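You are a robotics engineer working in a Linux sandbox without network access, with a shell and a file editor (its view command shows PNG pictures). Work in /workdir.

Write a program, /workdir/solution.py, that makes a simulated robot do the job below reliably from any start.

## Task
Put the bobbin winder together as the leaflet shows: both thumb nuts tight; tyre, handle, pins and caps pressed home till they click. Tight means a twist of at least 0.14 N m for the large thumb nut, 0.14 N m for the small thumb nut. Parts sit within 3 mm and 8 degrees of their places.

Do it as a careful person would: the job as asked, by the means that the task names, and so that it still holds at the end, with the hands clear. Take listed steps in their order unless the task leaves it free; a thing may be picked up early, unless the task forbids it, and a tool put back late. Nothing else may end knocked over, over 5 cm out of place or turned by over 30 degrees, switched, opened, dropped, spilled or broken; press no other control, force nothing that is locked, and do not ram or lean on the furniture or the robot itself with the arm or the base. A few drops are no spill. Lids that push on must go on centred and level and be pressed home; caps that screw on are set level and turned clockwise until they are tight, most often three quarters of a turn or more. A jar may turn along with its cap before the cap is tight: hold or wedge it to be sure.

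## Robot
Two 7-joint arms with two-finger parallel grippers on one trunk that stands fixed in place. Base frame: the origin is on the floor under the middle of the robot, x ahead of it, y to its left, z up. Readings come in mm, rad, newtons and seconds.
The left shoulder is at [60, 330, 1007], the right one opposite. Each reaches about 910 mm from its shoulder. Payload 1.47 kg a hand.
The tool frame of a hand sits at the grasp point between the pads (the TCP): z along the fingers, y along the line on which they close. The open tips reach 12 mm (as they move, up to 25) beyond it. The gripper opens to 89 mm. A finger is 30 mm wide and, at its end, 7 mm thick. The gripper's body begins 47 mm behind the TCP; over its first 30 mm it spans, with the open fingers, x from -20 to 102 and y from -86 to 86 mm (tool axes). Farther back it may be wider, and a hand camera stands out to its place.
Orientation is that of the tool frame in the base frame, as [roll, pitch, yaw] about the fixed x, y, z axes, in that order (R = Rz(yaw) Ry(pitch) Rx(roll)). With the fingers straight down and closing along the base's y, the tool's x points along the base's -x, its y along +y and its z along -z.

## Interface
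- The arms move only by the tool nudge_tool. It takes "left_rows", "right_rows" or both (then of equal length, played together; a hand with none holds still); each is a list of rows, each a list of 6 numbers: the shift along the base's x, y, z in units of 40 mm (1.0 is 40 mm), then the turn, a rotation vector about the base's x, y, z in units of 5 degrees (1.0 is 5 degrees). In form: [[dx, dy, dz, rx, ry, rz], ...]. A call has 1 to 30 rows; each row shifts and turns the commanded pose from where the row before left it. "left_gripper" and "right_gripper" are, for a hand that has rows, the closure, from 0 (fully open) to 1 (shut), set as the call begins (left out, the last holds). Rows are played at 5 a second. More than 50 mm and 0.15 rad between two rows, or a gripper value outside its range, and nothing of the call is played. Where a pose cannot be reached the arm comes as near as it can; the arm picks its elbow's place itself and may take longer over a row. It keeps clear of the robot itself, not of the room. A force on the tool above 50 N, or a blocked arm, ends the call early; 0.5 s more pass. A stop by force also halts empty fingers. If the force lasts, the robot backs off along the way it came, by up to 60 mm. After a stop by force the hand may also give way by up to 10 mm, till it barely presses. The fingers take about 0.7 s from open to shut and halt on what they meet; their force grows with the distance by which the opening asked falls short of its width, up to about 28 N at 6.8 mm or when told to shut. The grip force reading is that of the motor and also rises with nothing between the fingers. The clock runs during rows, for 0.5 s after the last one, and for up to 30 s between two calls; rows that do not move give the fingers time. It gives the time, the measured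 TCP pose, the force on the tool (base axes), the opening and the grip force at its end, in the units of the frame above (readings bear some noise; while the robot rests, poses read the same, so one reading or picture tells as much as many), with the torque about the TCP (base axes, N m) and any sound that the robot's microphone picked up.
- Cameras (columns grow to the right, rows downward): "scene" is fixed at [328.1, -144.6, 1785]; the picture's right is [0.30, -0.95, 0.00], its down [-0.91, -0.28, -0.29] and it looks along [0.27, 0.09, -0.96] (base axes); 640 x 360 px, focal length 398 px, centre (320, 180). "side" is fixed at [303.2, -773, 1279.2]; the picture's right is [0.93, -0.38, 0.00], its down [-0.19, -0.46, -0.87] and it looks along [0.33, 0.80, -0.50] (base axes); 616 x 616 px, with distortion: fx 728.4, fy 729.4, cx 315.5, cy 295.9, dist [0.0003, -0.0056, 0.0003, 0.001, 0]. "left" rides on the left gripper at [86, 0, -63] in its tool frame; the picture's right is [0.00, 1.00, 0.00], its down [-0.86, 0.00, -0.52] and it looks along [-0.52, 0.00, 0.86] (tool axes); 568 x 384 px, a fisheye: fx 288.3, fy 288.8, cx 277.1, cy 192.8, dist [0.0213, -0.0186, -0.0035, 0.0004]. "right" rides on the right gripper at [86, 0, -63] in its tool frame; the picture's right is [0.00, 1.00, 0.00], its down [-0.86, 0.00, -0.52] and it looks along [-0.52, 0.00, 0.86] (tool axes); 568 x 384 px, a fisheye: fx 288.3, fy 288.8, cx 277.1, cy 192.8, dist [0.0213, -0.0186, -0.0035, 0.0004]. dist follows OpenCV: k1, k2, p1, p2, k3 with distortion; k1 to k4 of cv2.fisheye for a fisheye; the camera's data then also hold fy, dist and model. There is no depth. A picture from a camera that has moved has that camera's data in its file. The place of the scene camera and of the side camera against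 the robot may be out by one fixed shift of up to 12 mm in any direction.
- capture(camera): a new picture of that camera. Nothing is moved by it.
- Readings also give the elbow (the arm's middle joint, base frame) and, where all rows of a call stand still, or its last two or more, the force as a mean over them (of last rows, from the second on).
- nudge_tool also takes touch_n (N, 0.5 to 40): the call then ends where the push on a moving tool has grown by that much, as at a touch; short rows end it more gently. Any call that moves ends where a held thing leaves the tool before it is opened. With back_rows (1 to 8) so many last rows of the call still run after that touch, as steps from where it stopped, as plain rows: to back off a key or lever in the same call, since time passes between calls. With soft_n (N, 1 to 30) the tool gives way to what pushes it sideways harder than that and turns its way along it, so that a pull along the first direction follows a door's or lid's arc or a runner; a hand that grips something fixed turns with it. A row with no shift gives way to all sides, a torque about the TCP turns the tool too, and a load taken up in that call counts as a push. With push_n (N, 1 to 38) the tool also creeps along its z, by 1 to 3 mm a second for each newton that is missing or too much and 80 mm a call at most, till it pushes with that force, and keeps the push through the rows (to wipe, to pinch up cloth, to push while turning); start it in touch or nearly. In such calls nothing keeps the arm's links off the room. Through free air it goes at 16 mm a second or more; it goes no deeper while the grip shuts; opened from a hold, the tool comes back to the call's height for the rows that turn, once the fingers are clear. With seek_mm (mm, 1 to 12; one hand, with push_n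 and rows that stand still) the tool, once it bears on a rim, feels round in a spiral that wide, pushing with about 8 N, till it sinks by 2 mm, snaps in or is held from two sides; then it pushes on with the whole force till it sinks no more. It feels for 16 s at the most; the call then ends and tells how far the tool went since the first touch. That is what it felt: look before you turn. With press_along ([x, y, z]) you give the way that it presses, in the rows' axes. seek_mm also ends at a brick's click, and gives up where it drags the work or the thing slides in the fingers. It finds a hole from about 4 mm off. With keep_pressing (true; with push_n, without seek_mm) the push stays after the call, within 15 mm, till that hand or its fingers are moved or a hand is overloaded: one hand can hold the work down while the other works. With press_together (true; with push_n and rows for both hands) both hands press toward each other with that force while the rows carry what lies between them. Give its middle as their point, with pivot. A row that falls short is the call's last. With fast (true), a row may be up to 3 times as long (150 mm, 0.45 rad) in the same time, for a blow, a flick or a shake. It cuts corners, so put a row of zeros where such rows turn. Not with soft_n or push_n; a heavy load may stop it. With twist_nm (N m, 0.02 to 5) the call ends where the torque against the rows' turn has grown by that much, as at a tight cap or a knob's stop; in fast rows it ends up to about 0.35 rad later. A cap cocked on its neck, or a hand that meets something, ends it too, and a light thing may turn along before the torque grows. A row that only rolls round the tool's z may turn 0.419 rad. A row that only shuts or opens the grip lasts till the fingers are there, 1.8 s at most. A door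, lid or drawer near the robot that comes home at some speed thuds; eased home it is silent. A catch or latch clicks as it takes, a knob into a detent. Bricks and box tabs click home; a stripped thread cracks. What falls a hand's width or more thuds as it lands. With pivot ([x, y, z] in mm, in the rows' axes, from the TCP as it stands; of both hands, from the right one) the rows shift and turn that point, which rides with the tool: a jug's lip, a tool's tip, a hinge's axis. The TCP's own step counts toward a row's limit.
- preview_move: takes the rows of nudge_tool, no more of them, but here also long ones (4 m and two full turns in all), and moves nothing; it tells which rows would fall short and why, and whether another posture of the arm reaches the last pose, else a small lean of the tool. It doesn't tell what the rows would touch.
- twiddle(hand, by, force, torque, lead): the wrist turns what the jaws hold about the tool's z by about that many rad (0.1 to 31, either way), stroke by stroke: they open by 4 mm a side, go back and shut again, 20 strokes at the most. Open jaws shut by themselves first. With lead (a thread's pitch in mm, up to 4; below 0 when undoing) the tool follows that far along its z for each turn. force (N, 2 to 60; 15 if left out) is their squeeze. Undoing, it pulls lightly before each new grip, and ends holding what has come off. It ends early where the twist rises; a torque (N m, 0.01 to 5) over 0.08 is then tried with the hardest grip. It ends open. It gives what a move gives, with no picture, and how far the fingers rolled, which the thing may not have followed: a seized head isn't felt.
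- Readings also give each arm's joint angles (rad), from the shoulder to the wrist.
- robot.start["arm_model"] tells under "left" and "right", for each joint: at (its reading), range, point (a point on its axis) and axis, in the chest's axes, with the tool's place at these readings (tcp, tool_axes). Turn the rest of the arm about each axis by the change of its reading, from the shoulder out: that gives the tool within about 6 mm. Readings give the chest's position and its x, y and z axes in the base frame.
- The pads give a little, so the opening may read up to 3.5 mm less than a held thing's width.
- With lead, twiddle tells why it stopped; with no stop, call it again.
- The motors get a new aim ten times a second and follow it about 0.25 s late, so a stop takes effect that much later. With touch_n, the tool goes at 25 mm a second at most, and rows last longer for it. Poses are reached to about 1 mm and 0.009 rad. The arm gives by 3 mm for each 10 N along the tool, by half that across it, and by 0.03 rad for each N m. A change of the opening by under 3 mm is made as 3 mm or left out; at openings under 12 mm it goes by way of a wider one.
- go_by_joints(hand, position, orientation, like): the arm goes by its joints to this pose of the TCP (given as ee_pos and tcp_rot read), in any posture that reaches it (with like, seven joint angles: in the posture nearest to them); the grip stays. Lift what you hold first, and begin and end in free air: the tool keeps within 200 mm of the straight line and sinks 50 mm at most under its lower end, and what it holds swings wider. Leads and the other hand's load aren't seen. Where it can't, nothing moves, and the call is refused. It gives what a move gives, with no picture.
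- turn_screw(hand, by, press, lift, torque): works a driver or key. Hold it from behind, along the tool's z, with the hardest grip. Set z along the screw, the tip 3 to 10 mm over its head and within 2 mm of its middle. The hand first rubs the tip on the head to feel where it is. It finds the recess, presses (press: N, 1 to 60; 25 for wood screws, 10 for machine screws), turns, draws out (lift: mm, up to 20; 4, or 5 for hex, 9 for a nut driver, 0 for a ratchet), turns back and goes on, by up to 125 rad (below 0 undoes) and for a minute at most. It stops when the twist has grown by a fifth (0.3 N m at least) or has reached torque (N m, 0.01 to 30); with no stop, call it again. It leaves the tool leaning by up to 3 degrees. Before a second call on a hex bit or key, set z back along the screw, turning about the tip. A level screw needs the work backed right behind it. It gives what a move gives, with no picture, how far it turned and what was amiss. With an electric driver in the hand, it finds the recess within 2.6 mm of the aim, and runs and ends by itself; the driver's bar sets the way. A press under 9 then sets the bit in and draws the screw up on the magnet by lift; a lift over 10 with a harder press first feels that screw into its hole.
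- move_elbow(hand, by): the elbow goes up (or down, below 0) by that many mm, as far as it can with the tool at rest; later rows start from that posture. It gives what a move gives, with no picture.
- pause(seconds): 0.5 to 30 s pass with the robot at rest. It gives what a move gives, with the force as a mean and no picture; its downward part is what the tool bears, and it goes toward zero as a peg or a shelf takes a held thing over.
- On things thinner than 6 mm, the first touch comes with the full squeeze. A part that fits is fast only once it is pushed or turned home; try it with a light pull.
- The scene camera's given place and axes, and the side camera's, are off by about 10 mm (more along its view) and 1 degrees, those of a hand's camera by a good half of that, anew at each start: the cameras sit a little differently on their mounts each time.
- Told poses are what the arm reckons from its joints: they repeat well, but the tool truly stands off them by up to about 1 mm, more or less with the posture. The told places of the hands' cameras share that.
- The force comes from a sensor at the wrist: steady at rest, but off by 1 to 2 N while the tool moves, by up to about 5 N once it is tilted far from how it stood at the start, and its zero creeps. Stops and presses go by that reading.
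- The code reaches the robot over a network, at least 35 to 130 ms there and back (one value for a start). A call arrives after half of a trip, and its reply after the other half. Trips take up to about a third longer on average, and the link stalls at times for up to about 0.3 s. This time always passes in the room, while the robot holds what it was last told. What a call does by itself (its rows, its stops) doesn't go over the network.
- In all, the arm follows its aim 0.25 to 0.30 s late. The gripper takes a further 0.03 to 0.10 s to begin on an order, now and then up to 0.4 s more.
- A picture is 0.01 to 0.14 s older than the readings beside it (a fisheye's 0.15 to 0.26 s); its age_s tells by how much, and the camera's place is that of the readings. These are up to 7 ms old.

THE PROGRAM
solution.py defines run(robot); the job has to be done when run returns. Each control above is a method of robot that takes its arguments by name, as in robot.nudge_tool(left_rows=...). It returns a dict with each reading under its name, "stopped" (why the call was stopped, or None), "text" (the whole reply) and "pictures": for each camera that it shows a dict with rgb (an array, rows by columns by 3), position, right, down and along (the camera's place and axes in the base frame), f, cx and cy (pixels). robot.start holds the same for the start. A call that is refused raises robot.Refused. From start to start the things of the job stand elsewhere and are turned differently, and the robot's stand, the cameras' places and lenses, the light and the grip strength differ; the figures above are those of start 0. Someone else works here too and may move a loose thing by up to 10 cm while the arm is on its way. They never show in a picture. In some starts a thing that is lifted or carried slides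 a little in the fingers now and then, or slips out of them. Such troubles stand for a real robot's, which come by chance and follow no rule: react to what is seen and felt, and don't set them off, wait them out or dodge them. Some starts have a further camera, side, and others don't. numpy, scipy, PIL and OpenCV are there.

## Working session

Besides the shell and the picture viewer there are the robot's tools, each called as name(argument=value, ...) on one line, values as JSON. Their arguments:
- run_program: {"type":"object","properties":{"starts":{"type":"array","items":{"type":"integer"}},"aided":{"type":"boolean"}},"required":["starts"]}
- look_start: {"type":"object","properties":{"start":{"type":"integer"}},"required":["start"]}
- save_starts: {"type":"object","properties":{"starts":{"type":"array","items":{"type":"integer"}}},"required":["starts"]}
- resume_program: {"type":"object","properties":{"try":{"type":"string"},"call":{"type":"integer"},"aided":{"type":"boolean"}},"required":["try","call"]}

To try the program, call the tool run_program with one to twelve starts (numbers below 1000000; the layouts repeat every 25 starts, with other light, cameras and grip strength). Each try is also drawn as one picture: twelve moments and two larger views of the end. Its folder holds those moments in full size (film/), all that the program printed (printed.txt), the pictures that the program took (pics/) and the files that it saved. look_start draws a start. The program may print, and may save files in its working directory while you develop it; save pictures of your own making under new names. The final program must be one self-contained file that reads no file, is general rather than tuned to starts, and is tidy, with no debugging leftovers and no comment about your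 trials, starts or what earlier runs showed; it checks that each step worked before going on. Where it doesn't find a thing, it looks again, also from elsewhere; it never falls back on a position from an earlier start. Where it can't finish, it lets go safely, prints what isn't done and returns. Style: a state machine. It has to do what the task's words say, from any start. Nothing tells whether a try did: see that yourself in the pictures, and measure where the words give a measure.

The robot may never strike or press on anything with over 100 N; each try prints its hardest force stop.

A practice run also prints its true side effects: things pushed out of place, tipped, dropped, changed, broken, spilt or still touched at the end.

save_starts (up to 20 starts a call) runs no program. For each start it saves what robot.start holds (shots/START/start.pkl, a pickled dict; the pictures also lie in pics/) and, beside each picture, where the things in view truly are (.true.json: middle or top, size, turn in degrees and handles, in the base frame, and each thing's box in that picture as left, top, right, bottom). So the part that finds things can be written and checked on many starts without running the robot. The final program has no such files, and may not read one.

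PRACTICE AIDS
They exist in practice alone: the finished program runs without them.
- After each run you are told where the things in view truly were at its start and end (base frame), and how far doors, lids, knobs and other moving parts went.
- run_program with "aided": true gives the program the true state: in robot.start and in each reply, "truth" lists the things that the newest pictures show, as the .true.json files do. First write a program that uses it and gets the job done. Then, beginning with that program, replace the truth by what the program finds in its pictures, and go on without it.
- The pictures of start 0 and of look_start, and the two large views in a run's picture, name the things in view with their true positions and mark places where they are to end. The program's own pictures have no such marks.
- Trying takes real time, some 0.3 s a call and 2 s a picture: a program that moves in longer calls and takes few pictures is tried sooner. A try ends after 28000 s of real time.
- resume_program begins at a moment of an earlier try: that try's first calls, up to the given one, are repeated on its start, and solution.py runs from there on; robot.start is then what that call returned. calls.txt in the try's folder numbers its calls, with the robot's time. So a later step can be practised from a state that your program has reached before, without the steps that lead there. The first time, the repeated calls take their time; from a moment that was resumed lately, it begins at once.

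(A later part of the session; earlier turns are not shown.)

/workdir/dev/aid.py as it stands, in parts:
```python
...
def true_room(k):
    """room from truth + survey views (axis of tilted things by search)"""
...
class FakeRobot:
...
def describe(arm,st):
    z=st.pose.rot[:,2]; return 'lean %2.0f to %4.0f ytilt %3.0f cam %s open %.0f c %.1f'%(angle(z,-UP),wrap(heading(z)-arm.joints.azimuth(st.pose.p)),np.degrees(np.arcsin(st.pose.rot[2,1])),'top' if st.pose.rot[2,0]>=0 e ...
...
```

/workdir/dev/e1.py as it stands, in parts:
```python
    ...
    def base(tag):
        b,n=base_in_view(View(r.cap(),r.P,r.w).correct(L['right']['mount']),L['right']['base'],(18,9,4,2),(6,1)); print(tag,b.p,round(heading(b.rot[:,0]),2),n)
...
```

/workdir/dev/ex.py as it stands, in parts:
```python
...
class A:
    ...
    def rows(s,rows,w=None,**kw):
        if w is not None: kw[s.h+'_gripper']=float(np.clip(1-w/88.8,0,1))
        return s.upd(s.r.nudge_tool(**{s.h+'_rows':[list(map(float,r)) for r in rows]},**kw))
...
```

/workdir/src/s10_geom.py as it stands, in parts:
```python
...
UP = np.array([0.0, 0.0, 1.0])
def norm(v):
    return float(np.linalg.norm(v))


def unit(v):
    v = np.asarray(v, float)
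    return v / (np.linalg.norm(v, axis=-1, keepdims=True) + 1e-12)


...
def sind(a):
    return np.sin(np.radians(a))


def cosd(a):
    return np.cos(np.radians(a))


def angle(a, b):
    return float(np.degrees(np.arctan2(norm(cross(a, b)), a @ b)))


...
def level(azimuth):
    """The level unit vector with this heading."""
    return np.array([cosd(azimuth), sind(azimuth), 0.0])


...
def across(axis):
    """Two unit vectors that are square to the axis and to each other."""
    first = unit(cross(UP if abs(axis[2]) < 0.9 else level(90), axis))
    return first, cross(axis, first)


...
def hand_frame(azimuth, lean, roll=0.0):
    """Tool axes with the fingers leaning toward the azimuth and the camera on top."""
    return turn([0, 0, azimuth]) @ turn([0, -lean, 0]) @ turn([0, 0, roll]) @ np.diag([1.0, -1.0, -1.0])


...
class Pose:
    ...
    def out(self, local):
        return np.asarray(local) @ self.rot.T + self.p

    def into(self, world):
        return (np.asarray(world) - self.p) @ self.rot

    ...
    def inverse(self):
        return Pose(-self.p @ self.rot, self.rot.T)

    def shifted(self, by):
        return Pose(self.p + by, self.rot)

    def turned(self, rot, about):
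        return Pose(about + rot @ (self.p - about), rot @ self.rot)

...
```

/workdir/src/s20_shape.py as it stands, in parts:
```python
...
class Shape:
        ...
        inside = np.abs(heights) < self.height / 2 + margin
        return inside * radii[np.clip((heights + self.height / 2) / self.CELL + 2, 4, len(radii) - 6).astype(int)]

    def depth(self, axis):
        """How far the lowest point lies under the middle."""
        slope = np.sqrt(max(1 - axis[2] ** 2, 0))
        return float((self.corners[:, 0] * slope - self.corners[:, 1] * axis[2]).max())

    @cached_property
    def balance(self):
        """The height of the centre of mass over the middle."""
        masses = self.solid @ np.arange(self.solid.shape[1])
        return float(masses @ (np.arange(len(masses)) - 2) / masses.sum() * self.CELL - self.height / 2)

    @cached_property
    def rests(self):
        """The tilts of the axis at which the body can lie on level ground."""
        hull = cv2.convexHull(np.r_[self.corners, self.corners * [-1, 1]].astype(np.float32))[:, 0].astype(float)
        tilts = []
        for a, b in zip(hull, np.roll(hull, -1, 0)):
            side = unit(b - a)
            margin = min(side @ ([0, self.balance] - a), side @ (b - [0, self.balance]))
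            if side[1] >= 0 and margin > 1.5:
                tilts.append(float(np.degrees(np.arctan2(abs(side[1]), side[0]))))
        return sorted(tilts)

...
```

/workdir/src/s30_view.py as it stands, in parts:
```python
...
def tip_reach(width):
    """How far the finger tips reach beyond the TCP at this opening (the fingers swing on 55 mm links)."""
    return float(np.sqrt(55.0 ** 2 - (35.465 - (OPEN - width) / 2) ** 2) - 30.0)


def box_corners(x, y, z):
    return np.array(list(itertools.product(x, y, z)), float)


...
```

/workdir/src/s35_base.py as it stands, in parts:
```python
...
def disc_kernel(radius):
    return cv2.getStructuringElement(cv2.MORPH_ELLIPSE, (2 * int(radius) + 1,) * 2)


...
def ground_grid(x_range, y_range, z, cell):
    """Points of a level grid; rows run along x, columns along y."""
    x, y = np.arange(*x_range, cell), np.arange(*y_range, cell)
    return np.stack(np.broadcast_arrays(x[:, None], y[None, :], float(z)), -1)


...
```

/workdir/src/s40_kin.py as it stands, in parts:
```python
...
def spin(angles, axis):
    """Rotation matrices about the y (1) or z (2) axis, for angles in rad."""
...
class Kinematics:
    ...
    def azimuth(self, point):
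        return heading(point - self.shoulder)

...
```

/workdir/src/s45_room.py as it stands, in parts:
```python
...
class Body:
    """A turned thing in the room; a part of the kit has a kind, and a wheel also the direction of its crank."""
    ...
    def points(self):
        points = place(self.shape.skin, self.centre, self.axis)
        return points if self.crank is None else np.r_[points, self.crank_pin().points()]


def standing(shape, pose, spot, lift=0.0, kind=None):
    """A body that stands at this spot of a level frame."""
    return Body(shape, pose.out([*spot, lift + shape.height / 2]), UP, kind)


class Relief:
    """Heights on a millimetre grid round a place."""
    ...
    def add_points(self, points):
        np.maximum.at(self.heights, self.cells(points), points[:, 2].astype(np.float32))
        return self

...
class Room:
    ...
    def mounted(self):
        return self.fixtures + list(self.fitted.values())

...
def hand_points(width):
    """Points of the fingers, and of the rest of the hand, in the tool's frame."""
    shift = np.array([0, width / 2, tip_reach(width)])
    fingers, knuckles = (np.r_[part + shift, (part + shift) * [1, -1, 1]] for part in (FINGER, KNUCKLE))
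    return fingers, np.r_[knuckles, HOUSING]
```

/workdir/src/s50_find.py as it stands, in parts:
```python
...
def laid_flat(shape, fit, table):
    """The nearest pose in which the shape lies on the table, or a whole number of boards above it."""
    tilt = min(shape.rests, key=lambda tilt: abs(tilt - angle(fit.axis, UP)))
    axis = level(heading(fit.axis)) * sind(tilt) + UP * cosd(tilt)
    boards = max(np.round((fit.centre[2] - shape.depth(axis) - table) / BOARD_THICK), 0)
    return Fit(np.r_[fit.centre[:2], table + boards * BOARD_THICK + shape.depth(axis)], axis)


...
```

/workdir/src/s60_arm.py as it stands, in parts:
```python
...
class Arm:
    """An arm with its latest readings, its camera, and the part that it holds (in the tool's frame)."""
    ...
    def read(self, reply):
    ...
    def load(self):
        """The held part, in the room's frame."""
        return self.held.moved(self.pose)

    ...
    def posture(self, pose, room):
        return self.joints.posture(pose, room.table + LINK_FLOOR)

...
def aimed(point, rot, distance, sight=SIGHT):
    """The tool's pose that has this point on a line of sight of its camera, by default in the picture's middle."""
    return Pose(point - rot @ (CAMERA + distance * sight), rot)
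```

View /tmp/a.png

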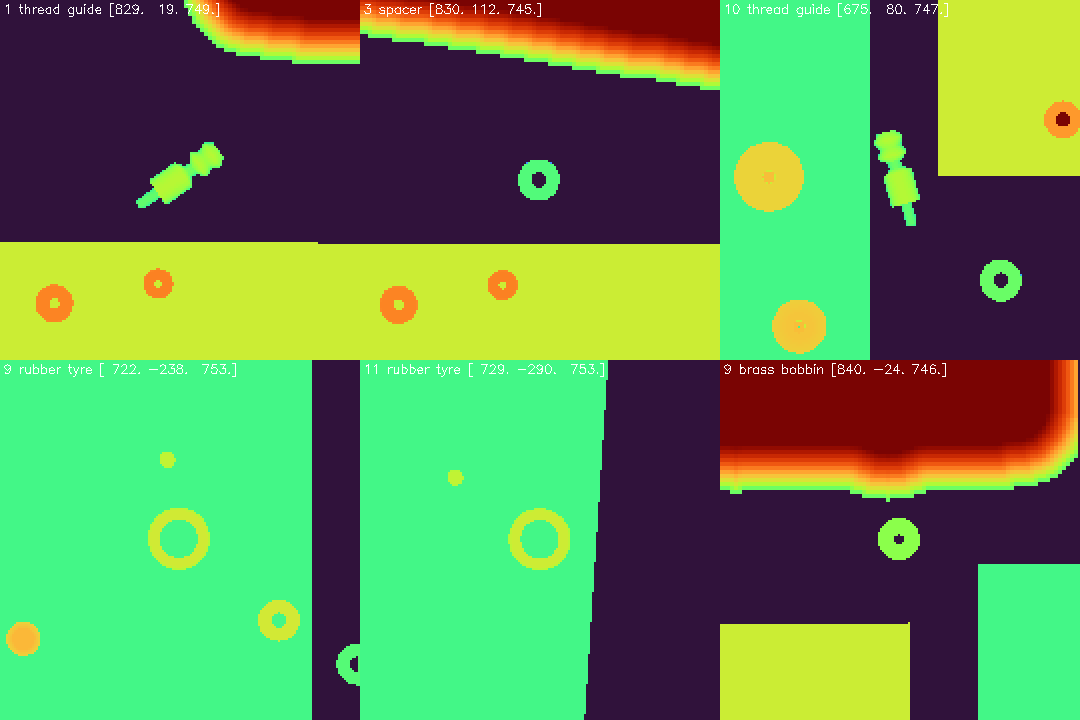

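```bash
cd /workdir; sed -i 's/if side\[1\] >= 0 and margin > 1.5:/if side[1] >= 0 and margin > 2.3:/' src/s20_shape.py
python3 - <<'EOF'
s=open('/workdir/src/s20_shape.py').read()
s=s.replace('''    @cached_property
    def skin(self):''','''    @cached_property
    def tipping(self):
        """The tilt up to which the body falls back onto its foot."""
        foot = self.corners[self.corners[:, 1] < 1.1 - self.height / 2, 0].max()
        return float(np.degrees(np.arctan2(foot, self.balance + self.height / 2)))

    @cached_property
    def skin(self):''')
open('/workdir/src/s20_shape.py','w').write(s)
EOF
cat > src/s70_plan.py <<'EOF'
from s60_arm import *
# ----------------------------------------------------------------------------
# Choosing a grip
# ----------------------------------------------------------------------------

LEANS = np.r_[0:61:5, 70:151:10]
DEPTHS = (-2.5, -1.5, -0.5, 0.5, 1.5, 2.25, 3, 3.75, 4.5, 6, 8, 11)
SPIN_STEP = 7.5
SPIN_ROTS = spin(np.radians(np.arange(0, 360, SPIN_STEP)), 2)
HOVER = 45.0
PRESS_START = 4.0
TIP_GAP = 0.6


@dataclass(eq=False)
class Grip:
    """The tool's pose in a part's own frame, with the jaws closing across the part's axis."""

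    lean: float
    tool: Pose
    width: float
    cost: float = 0.0
    gaps: tuple = ((4.0, 0.0), (2.5, 1.0))  # room beside each open jaw, and what it costs to have so little


def covered(ends):
    """The length and the middle of what lies on the pad of a stretch (two points, across the pad and from its tip)."""
    low, high = 0.0, 1.0
    for a, b, least, most in zip(ends[0], ends[1], (2 - PAD_HALF, 0.5), (PAD_HALF - 2, PAD_LENGTH - 8)):
        first, second = sorted((bound - a) / (b - a + 1e-9) for bound in (least, most))
        low, high = max(low, first), min(high, second)
    return max(high - low, 0) * norm(ends[1] - ends[0]), ends[0] + (low + high) / 2 * (ends[1] - ends[0])


@cache
def grips_of(kind):
    """The ways in which the pads can lie on this kind of part; the dearest ones pinch it short of its middle."""
    shape, grips = kind.shape, []
    band = np.array(kind.band) - shape.height / 2
    radius = np.hypot(*shape.skin[:, :2].T)
    width = 2 * radius[(shape.skin[:, 2] > band[0] + 0.05) & (shape.skin[:, 2] < band[1] - 0.05)].max()
    proud = shape.skin[np.abs(shape.skin[:, 1]) > width / 2 + 0.4][::3]
    tip = tip_reach(width)
    for lean, aside, depth in itertools.product(np.unique(np.r_[LEANS, -LEANS]), range(-16, 17, 4), DEPTHS):
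        rot = hand_frame(0, lean)
        tool = Pose(UP * band.mean() - rot @ [aside, 0, tip - depth], rot)
        others = tool.into(proud)
        if np.any((np.abs(others[:, 0]) < PAD_HALF + 1.5) & (others[:, 2] < tip + 1.5)):
            continue
        for short, cost in ((0.0, 0.0), (0.16 * width, 4.0))[:1 + (60 <= abs(lean) <= 130)]:
            ends = tool.into(band[:, None] * UP - short * np.sign(lean) * level(0))
            hold, middle = covered(np.c_[ends[:, 0], tip - ends[:, 2]])
            if hold >= min(2.0, 0.7 * np.ptp(band)):
                cost += 4 * max(1 - hold / min(np.ptp(band), 12), 0) ** 2 + (middle[0] / 16) ** 2
                grips.append(Grip(lean, tool, width, cost + 4 * np.exp(-middle[1] / 2.0)))
                break
    return grips


@cache
def presses_of(kind):
    """Poses with the lower edge of the finger tips a little above the middle of the face that takes the push."""
    height, width = kind.push_face
    point = UP * (height - kind.shape.height / 2 + PRESS_START)
    frames = [(lean, hand_frame(0, lean)) for lean in range(-40, 41, 5)]
    return [Grip(lean, Pose(point - rot @ [-PAD_HALF * np.sign(lean), 0, tip_reach(width)], rot), width,
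                 gaps=((0.0, 0.0),)) for lean, rot in frames]


@dataclass(eq=False)
class Stance:
    """A pose of the tool at a body, how wide the jaws may open there, and how far round the body it may be turned."""

    arm: Arm
    body: Body
    grip: Grip
    pose: Pose
    opening: float
    cost: float
    sweep: float = 0.0


class Stances:
    """All ways to set an arm's hand round any of some bodies: a row for each grip, a column for each body and spin.

    `costs` begins as an estimate that is never too high; `settle` brings an entry nearer to its true cost.
    """

    TIP_KEYS = np.array([[x, y, 0] for x in (-PAD_HALF, 0, PAD_HALF) for y in (0, 9.5)])
    HAND_KEYS = np.r_[box_corners((101,), (-20, 20), (-71,)), box_corners((-26,), (-52, 0, 52), (-47,)), [[-59, 0, -84]]]

    def __init__(self, arm, room, relief, bodies, grips, extras):
        self.arm, self.room, self.relief, self.bodies, self.grips = arm, room, relief, bodies, grips
        self.frames = np.concatenate([np.array([*across(body.axis), body.axis]).T @ SPIN_ROTS for body in bodies])
        self.centres = np.repeat([body.centre for body in bodies], len(SPIN_ROTS), 0)
        self.grip_costs = np.array([grip.cost for grip in grips])
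        self.leans = np.array([grip.lean for grip in grips])
        self.costs = np.full((len(grips), len(self.frames)), np.inf, np.float32)
        for lean in np.unique(self.leans):
            self._estimate(np.flatnonzero(self.leans == lean))
        self.costs += extras
        self.reached, self.settled, self.own = set(), {}, {}

    def _estimate(self, rows):
        """Costs for some grips of one lean, from the tool's tilt, the arm's stretch and a few points of the hand."""
        grip, joints = self.grips[rows[0]], self.arm.joints
        rots = self.frames @ grip.tool.rot
        cols = np.flatnonzero((rots[:, 2, 2] < -cosd(62)) & (np.abs(rots[:, 2, 1]) < 0.6)
                              & (joints.stretch(self.centres + self.frames @ grip.tool.p, rots) < joints.SPAN + 25))
        rots = rots[cols]
        places = self.centres[cols] + np.einsum('cij,gj->gci', self.frames[cols], [self.grips[row].tool.p for row in rows])
        stretch = np.maximum(*(joints.stretch(places + UP * up, rots) for up in (0, HOVER)))
        keys = self.TIP_KEYS + [0, grip.width / 2, tip_reach(grip.width)]
        keys = np.r_[keys, keys * [1, -1, 1], self.HAND_KEYS] @ rots.transpose(0, 2, 1)
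        free = self.relief.gap(places.astype(np.float32)[:, :, None] + keys.astype(np.float32), 1) > TIP_GAP
        costs = (np.degrees(np.arccos(np.minimum(-rots[:, 2, 2], 1))) / 35) ** 2 + (rots[:, 2, 1] / 0.25) ** 2
        costs = costs + (np.maximum(stretch - joints.SPAN + 25, 0) / 18) ** 2
        self.costs[np.ix_(rows, cols)] = np.where(free & (stretch < joints.SPAN), costs, np.inf)

    def settle(self, row, col):
        grip, body = self.grips[row], self.bodies[col // len(SPIN_ROTS)]
        pose = Pose(self.centres[col], self.frames[col]) @ grip.tool
        if (grip.lean, col) not in self.reached:
            self.reached.add((grip.lean, col))
            strain = max(self.arm.posture(pose.shifted(UP * up), self.room)[1] for up in (0, HOVER + 20))
            self.costs[self.leans == grip.lean, col] += 0.4 * strain
        else:
            opening, cost = self._fit_hand(pose, grip, body)
            self.costs[row, col] += cost
            self.settled[row, col] = Stance(self.arm, body, grip, pose, opening, float(self.costs[row, col]))

    def best(self, row, limit=np.inf):
        """The cheapest stance with this grip, or None."""
        while self.costs[row].min() < limit:
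            col = int(self.costs[row].argmin())
            if (row, col) in self.settled:
                return self.settled[row, col]
            self.settle(row, col)
        return None

    def best_sweep(self, steps):
        """The cheapest stance from which the hand can turn clockwise by so many steps, or None."""
        spans = (np.arange(len(SPIN_ROTS))[:, None] - np.arange(steps + 1)) % len(SPIN_ROTS)
        totals = self.costs[:, spans].max(2) + self.grip_costs[:, None]
        while np.isfinite(totals.min()):
            row, start = np.unravel_index(totals.argmin(), totals.shape)
            cols = spans[start]
            open_cols = [col for col in cols if (row, col) not in self.settled]
            if not open_cols:
                opening = min(self.settled[row, col].opening for col in cols)
                return replace(self.settled[row, start], opening=opening, cost=totals[row, start], sweep=steps * SPIN_STEP)
            self.settle(row, max(open_cols, key=lambda col: self.costs[row, col]))
            totals[row] = self.costs[row, spans].max(1) + self.grip_costs[row]
        return None

    def _fit_hand(self, pose, grip, body):
        """The best opening for coming straight down round the body, and a cost for how tight that is."""
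        if body not in self.own:
            self.own[body] = Relief(body.centre, 150, 0).add_points(body.points())
        own, relief = self.own[body], self.relief
        shut = pose.out(hand_points(grip.width)[0])
        for gap, cost in grip.gaps:
            fingers, rest = (pose.out(points) for points in hand_points(grip.width + 2 * gap))
            swept = np.r_[fingers, shut]
            if (relief.gap(swept, 1) > TIP_GAP and relief.gap(rest, 6) > 4
                    and own.gap(fingers, 1) > 0.5 and own.gap(rest, 3) > 2):
                cost += 1.5 * (relief.gap(swept, 2) < TIP_GAP) + 0.8 * (relief.gap(swept, 4) < TIP_GAP)
                cost += 0.4 * (relief.gap(swept, 1) < 1.4) + 1.0 * (relief.gap(rest, 12) < 9)
                return grip.width + 2 * gap, cost
        return grip.width, np.inf


@dataclass(eq=False)
class Carry:
    """A plan to take a body and set it down elsewhere, with the same grip."""

    take: Stance
    put: Stance
    cost: float


def best_carry(takes, puts, limit):
    """A grip that serves at both ends and costs little, or None; the longer the search, the less choosy it gets."""
    bounds = takes.grip_costs + takes.costs.min(1) + (puts.costs.min(1) if puts else 0)
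    best = None
    for count, row in enumerate(np.argsort(bounds)):
        if bounds[row] + 0.015 * count >= limit:
            break
        spare = limit - takes.grip_costs[row]
        take = takes.best(row, spare - (puts.costs[row].min() if puts else 0))
        put = take and (puts.best(row, spare - take.cost) if puts else replace(take, cost=0))
        if put:
            limit = takes.grip_costs[row] + take.cost + put.cost
            best = Carry(take, put, limit)
    return best


def cheapest(plans):
    return min((plan for plan in plans if plan), key=lambda plan: plan.cost, default=None)


# ----------------------------------------------------------------------------
# Planning the moves
# ----------------------------------------------------------------------------


def layings(kind, spot, tilts, step=30):
    """The part on this spot, at these tilts and in all headings."""
    axes = [level(yaw) * sind(tilt) + UP * cosd(tilt)
            for tilt in tilts for yaw in range(0, 360 if 0 < tilt < 180 else 1, step)]
    return [Body(kind.shape, spot + UP * kind.shape.depth(axis), axis, kind) for axis in axes]


def standings(kind, spot):
    """Poses on this spot from which the part comes to stand when it is let go, each with a cost."""
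    bodies = layings(kind, spot, [0, min(0.55 * kind.shape.tipping, 35)], 45)
    return {body: 0.0 if body is bodies[0] else 3.0 for body in bodies}


class Planner:
    """Plans for one body in the room as it is now. After setbacks some noise in the costs makes it try other ways."""

    FAIR, WORST = 8.0, 24.0     # costs of a carry
    AIM = unit([-0.36, 0.0, 0.93])

    def __init__(self, arms, room, body, setbacks=0):
        self.arms, self.room, self.body = arms, room, body
        random = np.random.default_rng(setbacks)
        self.noise = lambda *size: random.uniform(0, min(0.8 * setbacks, 2.5), size)

    def stances(self, options, grips=None, without=()):
        """For each arm, the stances round any of these bodies (a dict that gives a cost for each)."""
        bodies, grips = list(options), grips or grips_of(self.body.kind)
        relief = self.room.relief(bodies[0].centre, without=[self.body, *without])
        extras = np.repeat(list(options.values()), len(SPIN_ROTS))
        extras = extras + self.noise(len(extras)) + self.noise(len(grips), 1)
        return [Stances(arm, self.room, relief, bodies, grips, extras) for arm in self.arms]

    def takes(self, body, without=()):
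        both_ways = body.kind.reversible and body.axis[2] < 0.5
        return self.stances(dict.fromkeys([body, replace(body, axis=-body.axis)][:1 + both_ways], 0), without=without)

    def carry(self, takes, puts, limit=WORST):
        best = None
        for take, put in sorted(zip(takes, puts), key=lambda pair: pair[0].costs.min()):
            best = best_carry(take, put, best.cost if best else limit) or best
        return best

    def grasp_cost(self, without=()):
        """What it costs just to get hold of the body."""
        plan = self.carry(self.takes(self.body, without), [None] * len(self.arms))
        return plan.cost if plan else self.WORST

    def free_spots(self):
        """Level places on the table or on a board with room all round, the handiest first."""
        room = self.room
        relief = room.relief(room.base.p - [100, 0, 0], np.array([200, 450]), [self.body])
        grid = ground_grid(*zip(relief.corner, relief.corner + relief.heights.shape), 0, 1)
        grid[..., 2] = relief.heights
        rough = cv2.morphologyEx(relief.heights, cv2.MORPH_GRADIENT, disc_kernel(1)) > 0.5
        rough |= (relief.heights > room.table + BOARD_THICK + 0.5) | (grid[..., 0] < room.front + 25)
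        spare = ndimage.distance_transform_edt(np.pad(~rough, 1))[1:-1, 1:-1] - self.body.shape.size
        costs = np.maximum(35 - spare, 0) / 8 + np.abs(grid[..., 0] - room.front - 100) / 60
        costs += np.abs(grid[..., 1] - room.base.p[1]) / 250
        costs[spare < 6] = np.inf
        for _ in range(3):
            if np.isfinite(costs.min()):
                spot = grid[np.unravel_index(costs.argmin(), costs.shape)]
                costs[np.linalg.norm(grid - spot, axis=2) < 90] = np.inf
                yield spot

    def first_carry(self, goal):
        """The carry to the goal, or else to a place on the table from which the part gets there better; or None.

        A part that can stand is stood up first, since only then its axis is known well enough.
        """
        body, takes = self.body, self.takes(self.body)
        if not self.carry(takes, [None] * len(takes)):
            return None
        stand_up = body.shape.rests[0] == 0 and angle(body.axis, UP) > 4
        puts = None if stand_up else self.stances({goal: 0})
        direct = puts and self.carry(takes, puts, self.FAIR)
        if direct:
            return direct
        for spot in self.free_spots():
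            aims = self.stances(standings(body.kind, spot)) if stand_up else puts
            direct = self.carry(takes, aims)
            if direct and direct.cost < self.FAIR + 2 * stand_up:
                return direct
            plan = self._by_way_of(spot, takes, aims, direct.cost - 2 if direct else self.WORST) or direct
            if plan:
                return plan
        return self.carry(takes, self.stances({goal: 0})) or self.aside()

    def _by_way_of(self, spot, takes, aims, limit):
        """The first of two carries that lead to the aims by way of the spot, each cheaper than the limit."""
        stops = layings(self.body.kind, spot, [tilt for tilt in self.body.shape.rests if tilt < 135])
        onward = {stop: self.carry(self.takes(stop), aims, min(limit, 14)) for stop in stops}
        least = min((plan.cost for plan in onward.values() if plan), default=None)
        if least is None:
            return None
        stops = {stop: plan.cost - least for stop, plan in onward.items() if plan and plan.cost < least + 2.5}
        return self.carry(takes, self.stances(stops), limit)

    def restings(self, spot):
        """All poses in which the part may be left on this spot; the nearer to upright, the cheaper."""
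        return {body: angle(body.axis, UP) / 25 for body in layings(self.body.kind, spot, self.body.shape.rests, 45)}

    def aside(self):
        """A carry that only takes the part to a free spot, or None."""
        takes = self.takes(self.body)
        plans = (self.carry(takes, self.stances(self.restings(spot)), self.WORST + 8) for spot in self.free_spots())
        return next(filter(None, plans), None)

    def put_down(self, arm):
        """A stance that sets the body, as the arm holds it, on a free spot; or None."""
        held = arm.held
        grips = [Grip(0, Pose(held.centre, np.array([*across(held.axis), held.axis]).T).inverse(), arm.width)]
        plans = (self.stances(self.restings(spot), grips)[self.arms.index(arm)].best(0) for spot in self.free_spots())
        return next(filter(None, plans), None)

    def _coaxial(self):
        return [other for other in self.room.mounted() if norm((other.centre - self.body.centre)[:2]) < 2]

    def press(self):
        """A stance for pressing on the body with the finger tips, or None."""
        options = self.stances({self.body: 0}, presses_of(self.body.kind), self._coaxial())
        return cheapest(stances.best(row) for stances in options for row in range(len(stances.grips)))

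    def sweep(self, wanted):
        """A stance from which the body can be turned clockwise, as far as wanted if that can be; or None."""
        above = [other for other in self._coaxial() if other.centre[2] > self.body.centre[2]]
        grips = [grip for grip in grips_of(self.body.kind) if abs(grip.lean) <= 35 and grip.cost < 3]
        options, steps = self.stances({self.body: 0}, grips, above), int(np.ceil(wanted / SPIN_STEP))
        plans = [stances.best_sweep(count) for stances in options for count in {min(steps, n) for n in (14, 10, 6, 3)}]
        return cheapest(plan and replace(plan, cost=plan.cost - plan.sweep / 15) for plan in plans)

    def viewpoints(self, arm):
        """Two poses from which the arm's camera sees the body closely, aslant, and from different sides."""
        body, room = self.body, self.room
        relief, others = room.relief(body.centre), room.relief(body.centre, without=[body, *self._coaxial()])
        cloud, options = np.concatenate(hand_points(0))[::3], []
        for aside, lean, roll in itertools.product(range(-60, 61, 30), (5, 20, 35, 50), range(-140, 141, 70)):
            rot = hand_frame(arm.joints.azimuth(body.centre) + aside, lean, roll)
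            pose, sight = aimed(body.centre, rot, 135 + 0.7 * body.shape.size, self.AIM), rot @ self.AIM
            lift = max(18 - relief.gap(pose.out(cloud), 8), 0)
            pose = pose.shifted(-sight * lift / max(abs(sight[2]), 0.3))
            if lift < 60 and relief.gap(pose.out(cloud), 8) > 12:
                hidden = others.gap(body.centre - sight * np.arange(body.shape.radius + 4, 120.0)[:, None], 3) < 0
                cost = 0.4 * arm.posture(pose, room)[1] + ((angle(sight, -UP) - 40) / 14) ** 2 + lift / 15 + 3 * hidden
                options.append((cost + abs(roll) / 140 + self.noise(), pose, sight))
        options = [option for option in options if np.isfinite(option[0])]
        pairs = [(a[0] + b[0] + (max(60 - angle(a[2], b[2]), 0) / 12) ** 2, a[1], b[1])
                 for a, b in itertools.combinations(options, 2)]
        return list(min(pairs, key=lambda pair: pair[0])[1:]) if pairs else []
EOF
cat > dev/p1.py <<'EOF'
from aid import *
K={k.name:k for k in KINDS}
def found_room(k):
    finds,room=pickle.load(open('/tmp/found%d.pkl'%k,'rb'))
    for b in room.loose: b.kind=K[b.kind.name]; b.shape=b.kind.shape
    T=true_room(k); g=room.relief(room.base.p,np.array([400,800]),without=room.loose)
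    for i,b in enumerate(room.loose):
        for x in T.loose:
            if x.kind is b.kind and norm(x.centre-b.centre)<5 and b.kind is not SPOOL_CAP:
                b.crank=x.crank
                if b.kind is not SPOOL_PIN: b.centre,b.axis=x.centre,x.axis
        if b.kind.reversible and b.axis[2]<0: b.axis=-b.axis
        f=laid_flat(b.shape,b,room.table)
        if angle(f.axis,b.axis)<4.5 and abs(f.centre[2]-b.centre[2])<2.5: b.centre,b.axis=f.centre,f.axis
    return room
def d(st): return describe(st.arm,st)
def play(room,arms,quiet=6):
    for step in LEAFLET:
        b=[b for b in room.loose if b.kind is step.kind][0]; post=step.post or (0,-93)
        goal=standing(step.kind.shape,room.base,post,step.seat+1.5,step.kind)
        for n in range(4):
            t=time.time(); P=Planner(arms,room,b); c=P.first_carry(goal); t=time.time()-t
            if c is None: print('  %-16s NONE'%step.kind.name,b.centre,b.axis,'%.1fs'%t); break
            g=c.put.body
            if c.cost>quiet or t>8 or n>1: print('  %d %-16s tilt %3.0f %-5s c %.1f g %.1f| %s | %s | %.1fs'%(n,step.kind.name,angle(b.axis,UP),c.take.arm.side,c.cost,c.take.grip.cost,d(c.take),d(c.put),t),'' if g is goal else 'STAGE %s %.0f'%(g.centre.round(),angle(g.axis,UP)))
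            if g is goal: break
            b.centre,b.axis=g.centre,g.axis
            if angle(b.axis,UP)<40: b.centre=b.centre+UP*(b.shape.height/2-b.shape.depth(b.axis)); b.axis=UP
        room.loose.remove(b); goal.centre=goal.centre-UP*1.5
        if step.kind is WHEEL: goal.crank=level(-90)
        room.fitted[step]=goal
if __name__=='__main__':
  for k in map(int,sys.argv[1:]):
    room=found_room(k); r=FakeRobot(k); arms=[Arm(r,s) for s in ('left','right')]; print('start',k); t0=time.time()
    play(room,arms)
    print('  total %.0fs'%(time.time()-t0))
EOF
cat > dev/short.sh <<'EOF'
#!/bin/bash
cat "$@" | cut -c1-220 | sed 's/ytilt/y/g; s/cam //g; s/open/o/g; s/lean/l/g; s/  */ /g'
EOF
chmod +x dev/short.sh
cd dev; python3 -c "
from p1 import *
t=time.time(); print({k.name:(len(grips_of(k)),np.round(k.shape.rests).tolist(),round(k.shape.tipping)) for k in KINDS},time.time()-t)"
(python3 p1.py 0 1 2 3 4 5 > /tmp/a.txt 2>&1 &  python3 p1.py 6 7 8 9 10 11 > /tmp/b.txt 2>&1; wait); ./short.sh /tmp/a.txt /tmp/b.txt
```

```text
{'spacer': (3565, [0.0, 90.0, 180.0], 63), 'bobbin spindle': (1700, [0.0, 100.0], 49), 'rubber tyre': (3099, [0.0, 180.0], 72), 'drive wheel': (623, [0.0, 90.0, 180.0], 80), 'large thumb nut': (3824, [0.0, 90.0, 180.0], 44), 'crank handle': (4172, [0.0, 88.0, 180.0], 23), 'tension disc': (2842, [0.0, 180.0], 67), 'tension spring': (4034, [0.0, 90.0, 180.0], 47), 'small thumb nut': (3803, [0.0, 90.0, 180.0], 43), 'spool pin': (3814, [99.0], 6), 'thread guide': (4160, [90.0, 180.0], 5), 'felt pad': (3099, [0.0, 180.0], 83), 'brass bobbin': (4104, [0.0, 90.0, 180.0], 59), 'cotton spool': (4232, [0.0, 90.0, 180.0], 33), 'bobbin cap': (4014, [0.0, 90.0, 180.0], 48), 'spool cap': (3960, [0.0, 90.0, 180.0], 68)} 4.476952314376831
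start 0
 0 spool pin tilt 99 left c 9.3 g 3.3| l 59 to -12 y -0 top o 30 c 4.6 | l 40 to -72 y 0 low o 30 c 1.4 | 1.7s 
 0 thread guide tilt 90 left c 7.7 g 2.3| l 50 to -162 y -0 top o 22 c 3.0 | l 40 to 62 y 0 low o 22 c 2.4 | 0.6s 
 total 15s
start 1
 1 spool pin tilt 99 left c 6.6 g 1.0| l 59 to 91 y -0 top o 30 c 2.9 | l 40 to -57 y 0 low o 30 c 2.6 | 0.3s 
 0 thread guide tilt 90 left c 12.7 g 7.7| l 33 to -9 y 15 low o 22 c 4.1 | l 30 to -88 y -0 low o 22 c 1.0 | 1.6s STAGE [607. -11. 748.] 90
 1 thread guide tilt 90 right c 6.6 g 1.7| l 60 to 30 y -0 top o 22 c 3.1 | l 30 to 27 y 0 low o 22 c 1.8 | 0.4s 
 total 11s
start 2
 0 bobbin spindle tilt 100 right c 7.7 g 1.9| l 20 to 105 y 0 low o 28 c 0.3 | l 54 to 12 y 3 top o 28 c 5.4 | 0.5s STAGE [606. -89. 766.] 27
 0 crank handle tilt 88 left c 7.9 g 1.7| l 33 to 1 y 7 top o 26 c 1.9 | l 32 to -8 y 0 top o 26 c 4.4 | 6.3s STAGE [606. -84. 750.] 88
 2 crank handle tilt 0 right c 0.3 g 0.1| l 10 to 171 y 0 low o 26 c 0.1 | l 10 to 57 y 0 low o 26 c 0.1 | 0.5s 
 0 spool pin tilt 99 left c 6.6 g 1.0| l 59 to 117 y -0 top o 30 c 3.0 | l 40 to -26 y 0 low o 30 c 2.6 | 0.3s 
 0 thread guide tilt 90 right c 6.5 g 1.7| l 60 to 28 y -0 top o 22 c 3.1 | l 30 to -35 y 0 low o 22 c 1.8 | 0.4s 
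 total 15s
start 3
 0 crank handle tilt 88 left c 7.9 g 0.9| l 18 to -155 y 0 low o 26 c 1.3 | l 57 to -14 y -2 top o 26 c 5.7 | 0.8s STAGE [607. 90. 760.] 13
 1 spool pin tilt 99 left c 6.6 g 1.0| l 59 to 84 y -0 top o 30 c 3.0 | l 40 to -72 y 0 low o 30 c 2.6 | 0.3s 
 0 thread guide tilt 90 left c 6.6 g 1.7| l 60 to 84 y -0 top o 22 c 3.1 | l 30 to 62 y 0 low o 22 c 1.8 | 0.4s 
 total 9s
start 4
 0 spool pin tilt 99 left c 6.6 g 1.2| l 54 to 113 y -0 top o 30 c 2.8 | l 45 to -57 y 0 low o 30 c 2.6 | 0.2s 
 0 thread guide tilt 90 left c 7.8 g 3.4| l 45 to -1 y -0 top o 22 c 1.7 | l 45 to 16 y 0 low o 22 c 2.7 | 0.3s 
 total 8s
start 5
 0 spool pin tilt 99 left c 6.7 g 1.2| l 54 to 53 y -0 top o 30 c 2.9 | l 45 to -57 y 0 low o 30 c 2.6 | 0.2s 
 0 thread guide tilt 90 left c 7.4 g 2.0| l 60 to -32 y -7 top o 22 c 3.5 | l 30 to 16 y 0 low o 22 c 1.9 | 0.3s 
 total 11s
start 6
 0 thread guide tilt 90 right c 6.5 g 1.7| l 60 to 27 y -0 top o 22 c 3.1 | l 30 to -35 y 0 low o 22 c 1.8 | 0.7s 
 total 14s
start 7
 0 spool pin tilt 103 left c 7.5 g 1.2| l 48 to -102 y 0 low o 30 c 2.4 | l 55 to -57 y 0 top o 30 c 3.9 | 0.2s 
 0 thread guide tilt 90 left c 6.8 g 1.7| l 60 to -77 y -0 top o 22 c 3.2 | l 30 to 16 y 0 low o 22 c 1.9 | 0.3s 
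 total 11s
start 8
 1 spool pin tilt 99 left c 6.5 g 1.0| l 59 to 0 y -0 top o 30 c 2.8 | l 40 to -21 y 0 low o 30 c 2.6 | 0.3s 
 0 thread guide tilt 90 right c 6.5 g 1.7| l 60 to -20 y -0 top o 22 c 3.1 | l 30 to -40 y 0 low o 22 c 1.8 | 0.5s 
 total 10s
start 9
 0 spool pin tilt 99 left c 7.7 g 1.2| l 54 to 93 y -0 top o 30 c 3.9 | l 45 to -57 y 0 low o 30 c 2.6 | 0.2s 
 0 thread guide tilt 90 left c 6.6 g 1.7| l 60 to -31 y -0 top o 22 c 3.1 | l 30 to 62 y 0 low o 22 c 1.8 | 0.4s 
 0 brass bobbin tilt 0 right c 6.4 g 2.1| l 35 to -6 y 0 top o 28 c 3.3 | l 35 to -2 y 0 top o 28 c 1.0 | 0.3s 
 total 8s
start 10
 0 spool pin tilt 99 right c 8.2 g 1.4| l 59 to 56 y -0 top o 30 c 3.2 | l 40 to -12 y 0 low o 30 c 3.6 | 0.9s 
 0 thread guide tilt 90 left c 8.3 g 4.8| l 7 to 129 y -7 top o 19 c 3.5 | l 0 to 154 y 0 top o 22 c 0.0 | 1.5s STAGE [605. -60. 747.] 90
 1 thread guide tilt 90 right c 6.4 g 1.7| l 60 to 4 y -0 top o 22 c 2.9 | l 30 to 30 y 0 low o 22 c 1.8 | 0.4s 
 total 13s
start 11
 0 spool pin tilt 106 left c 7.6 g 1.6| l 62 to 20 y 7 top o 30 c 3.4 | l 45 to -65 y 0 low o 30 c 2.6 | 0.3s 
 0 thread guide tilt 90 left c 6.8 g 1.7| l 60 to -57 y -0 top o 22 c 3.4 | l 30 to 62 y 0 low o 22 c 1.8 | 0.3s 
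 total 9s
```

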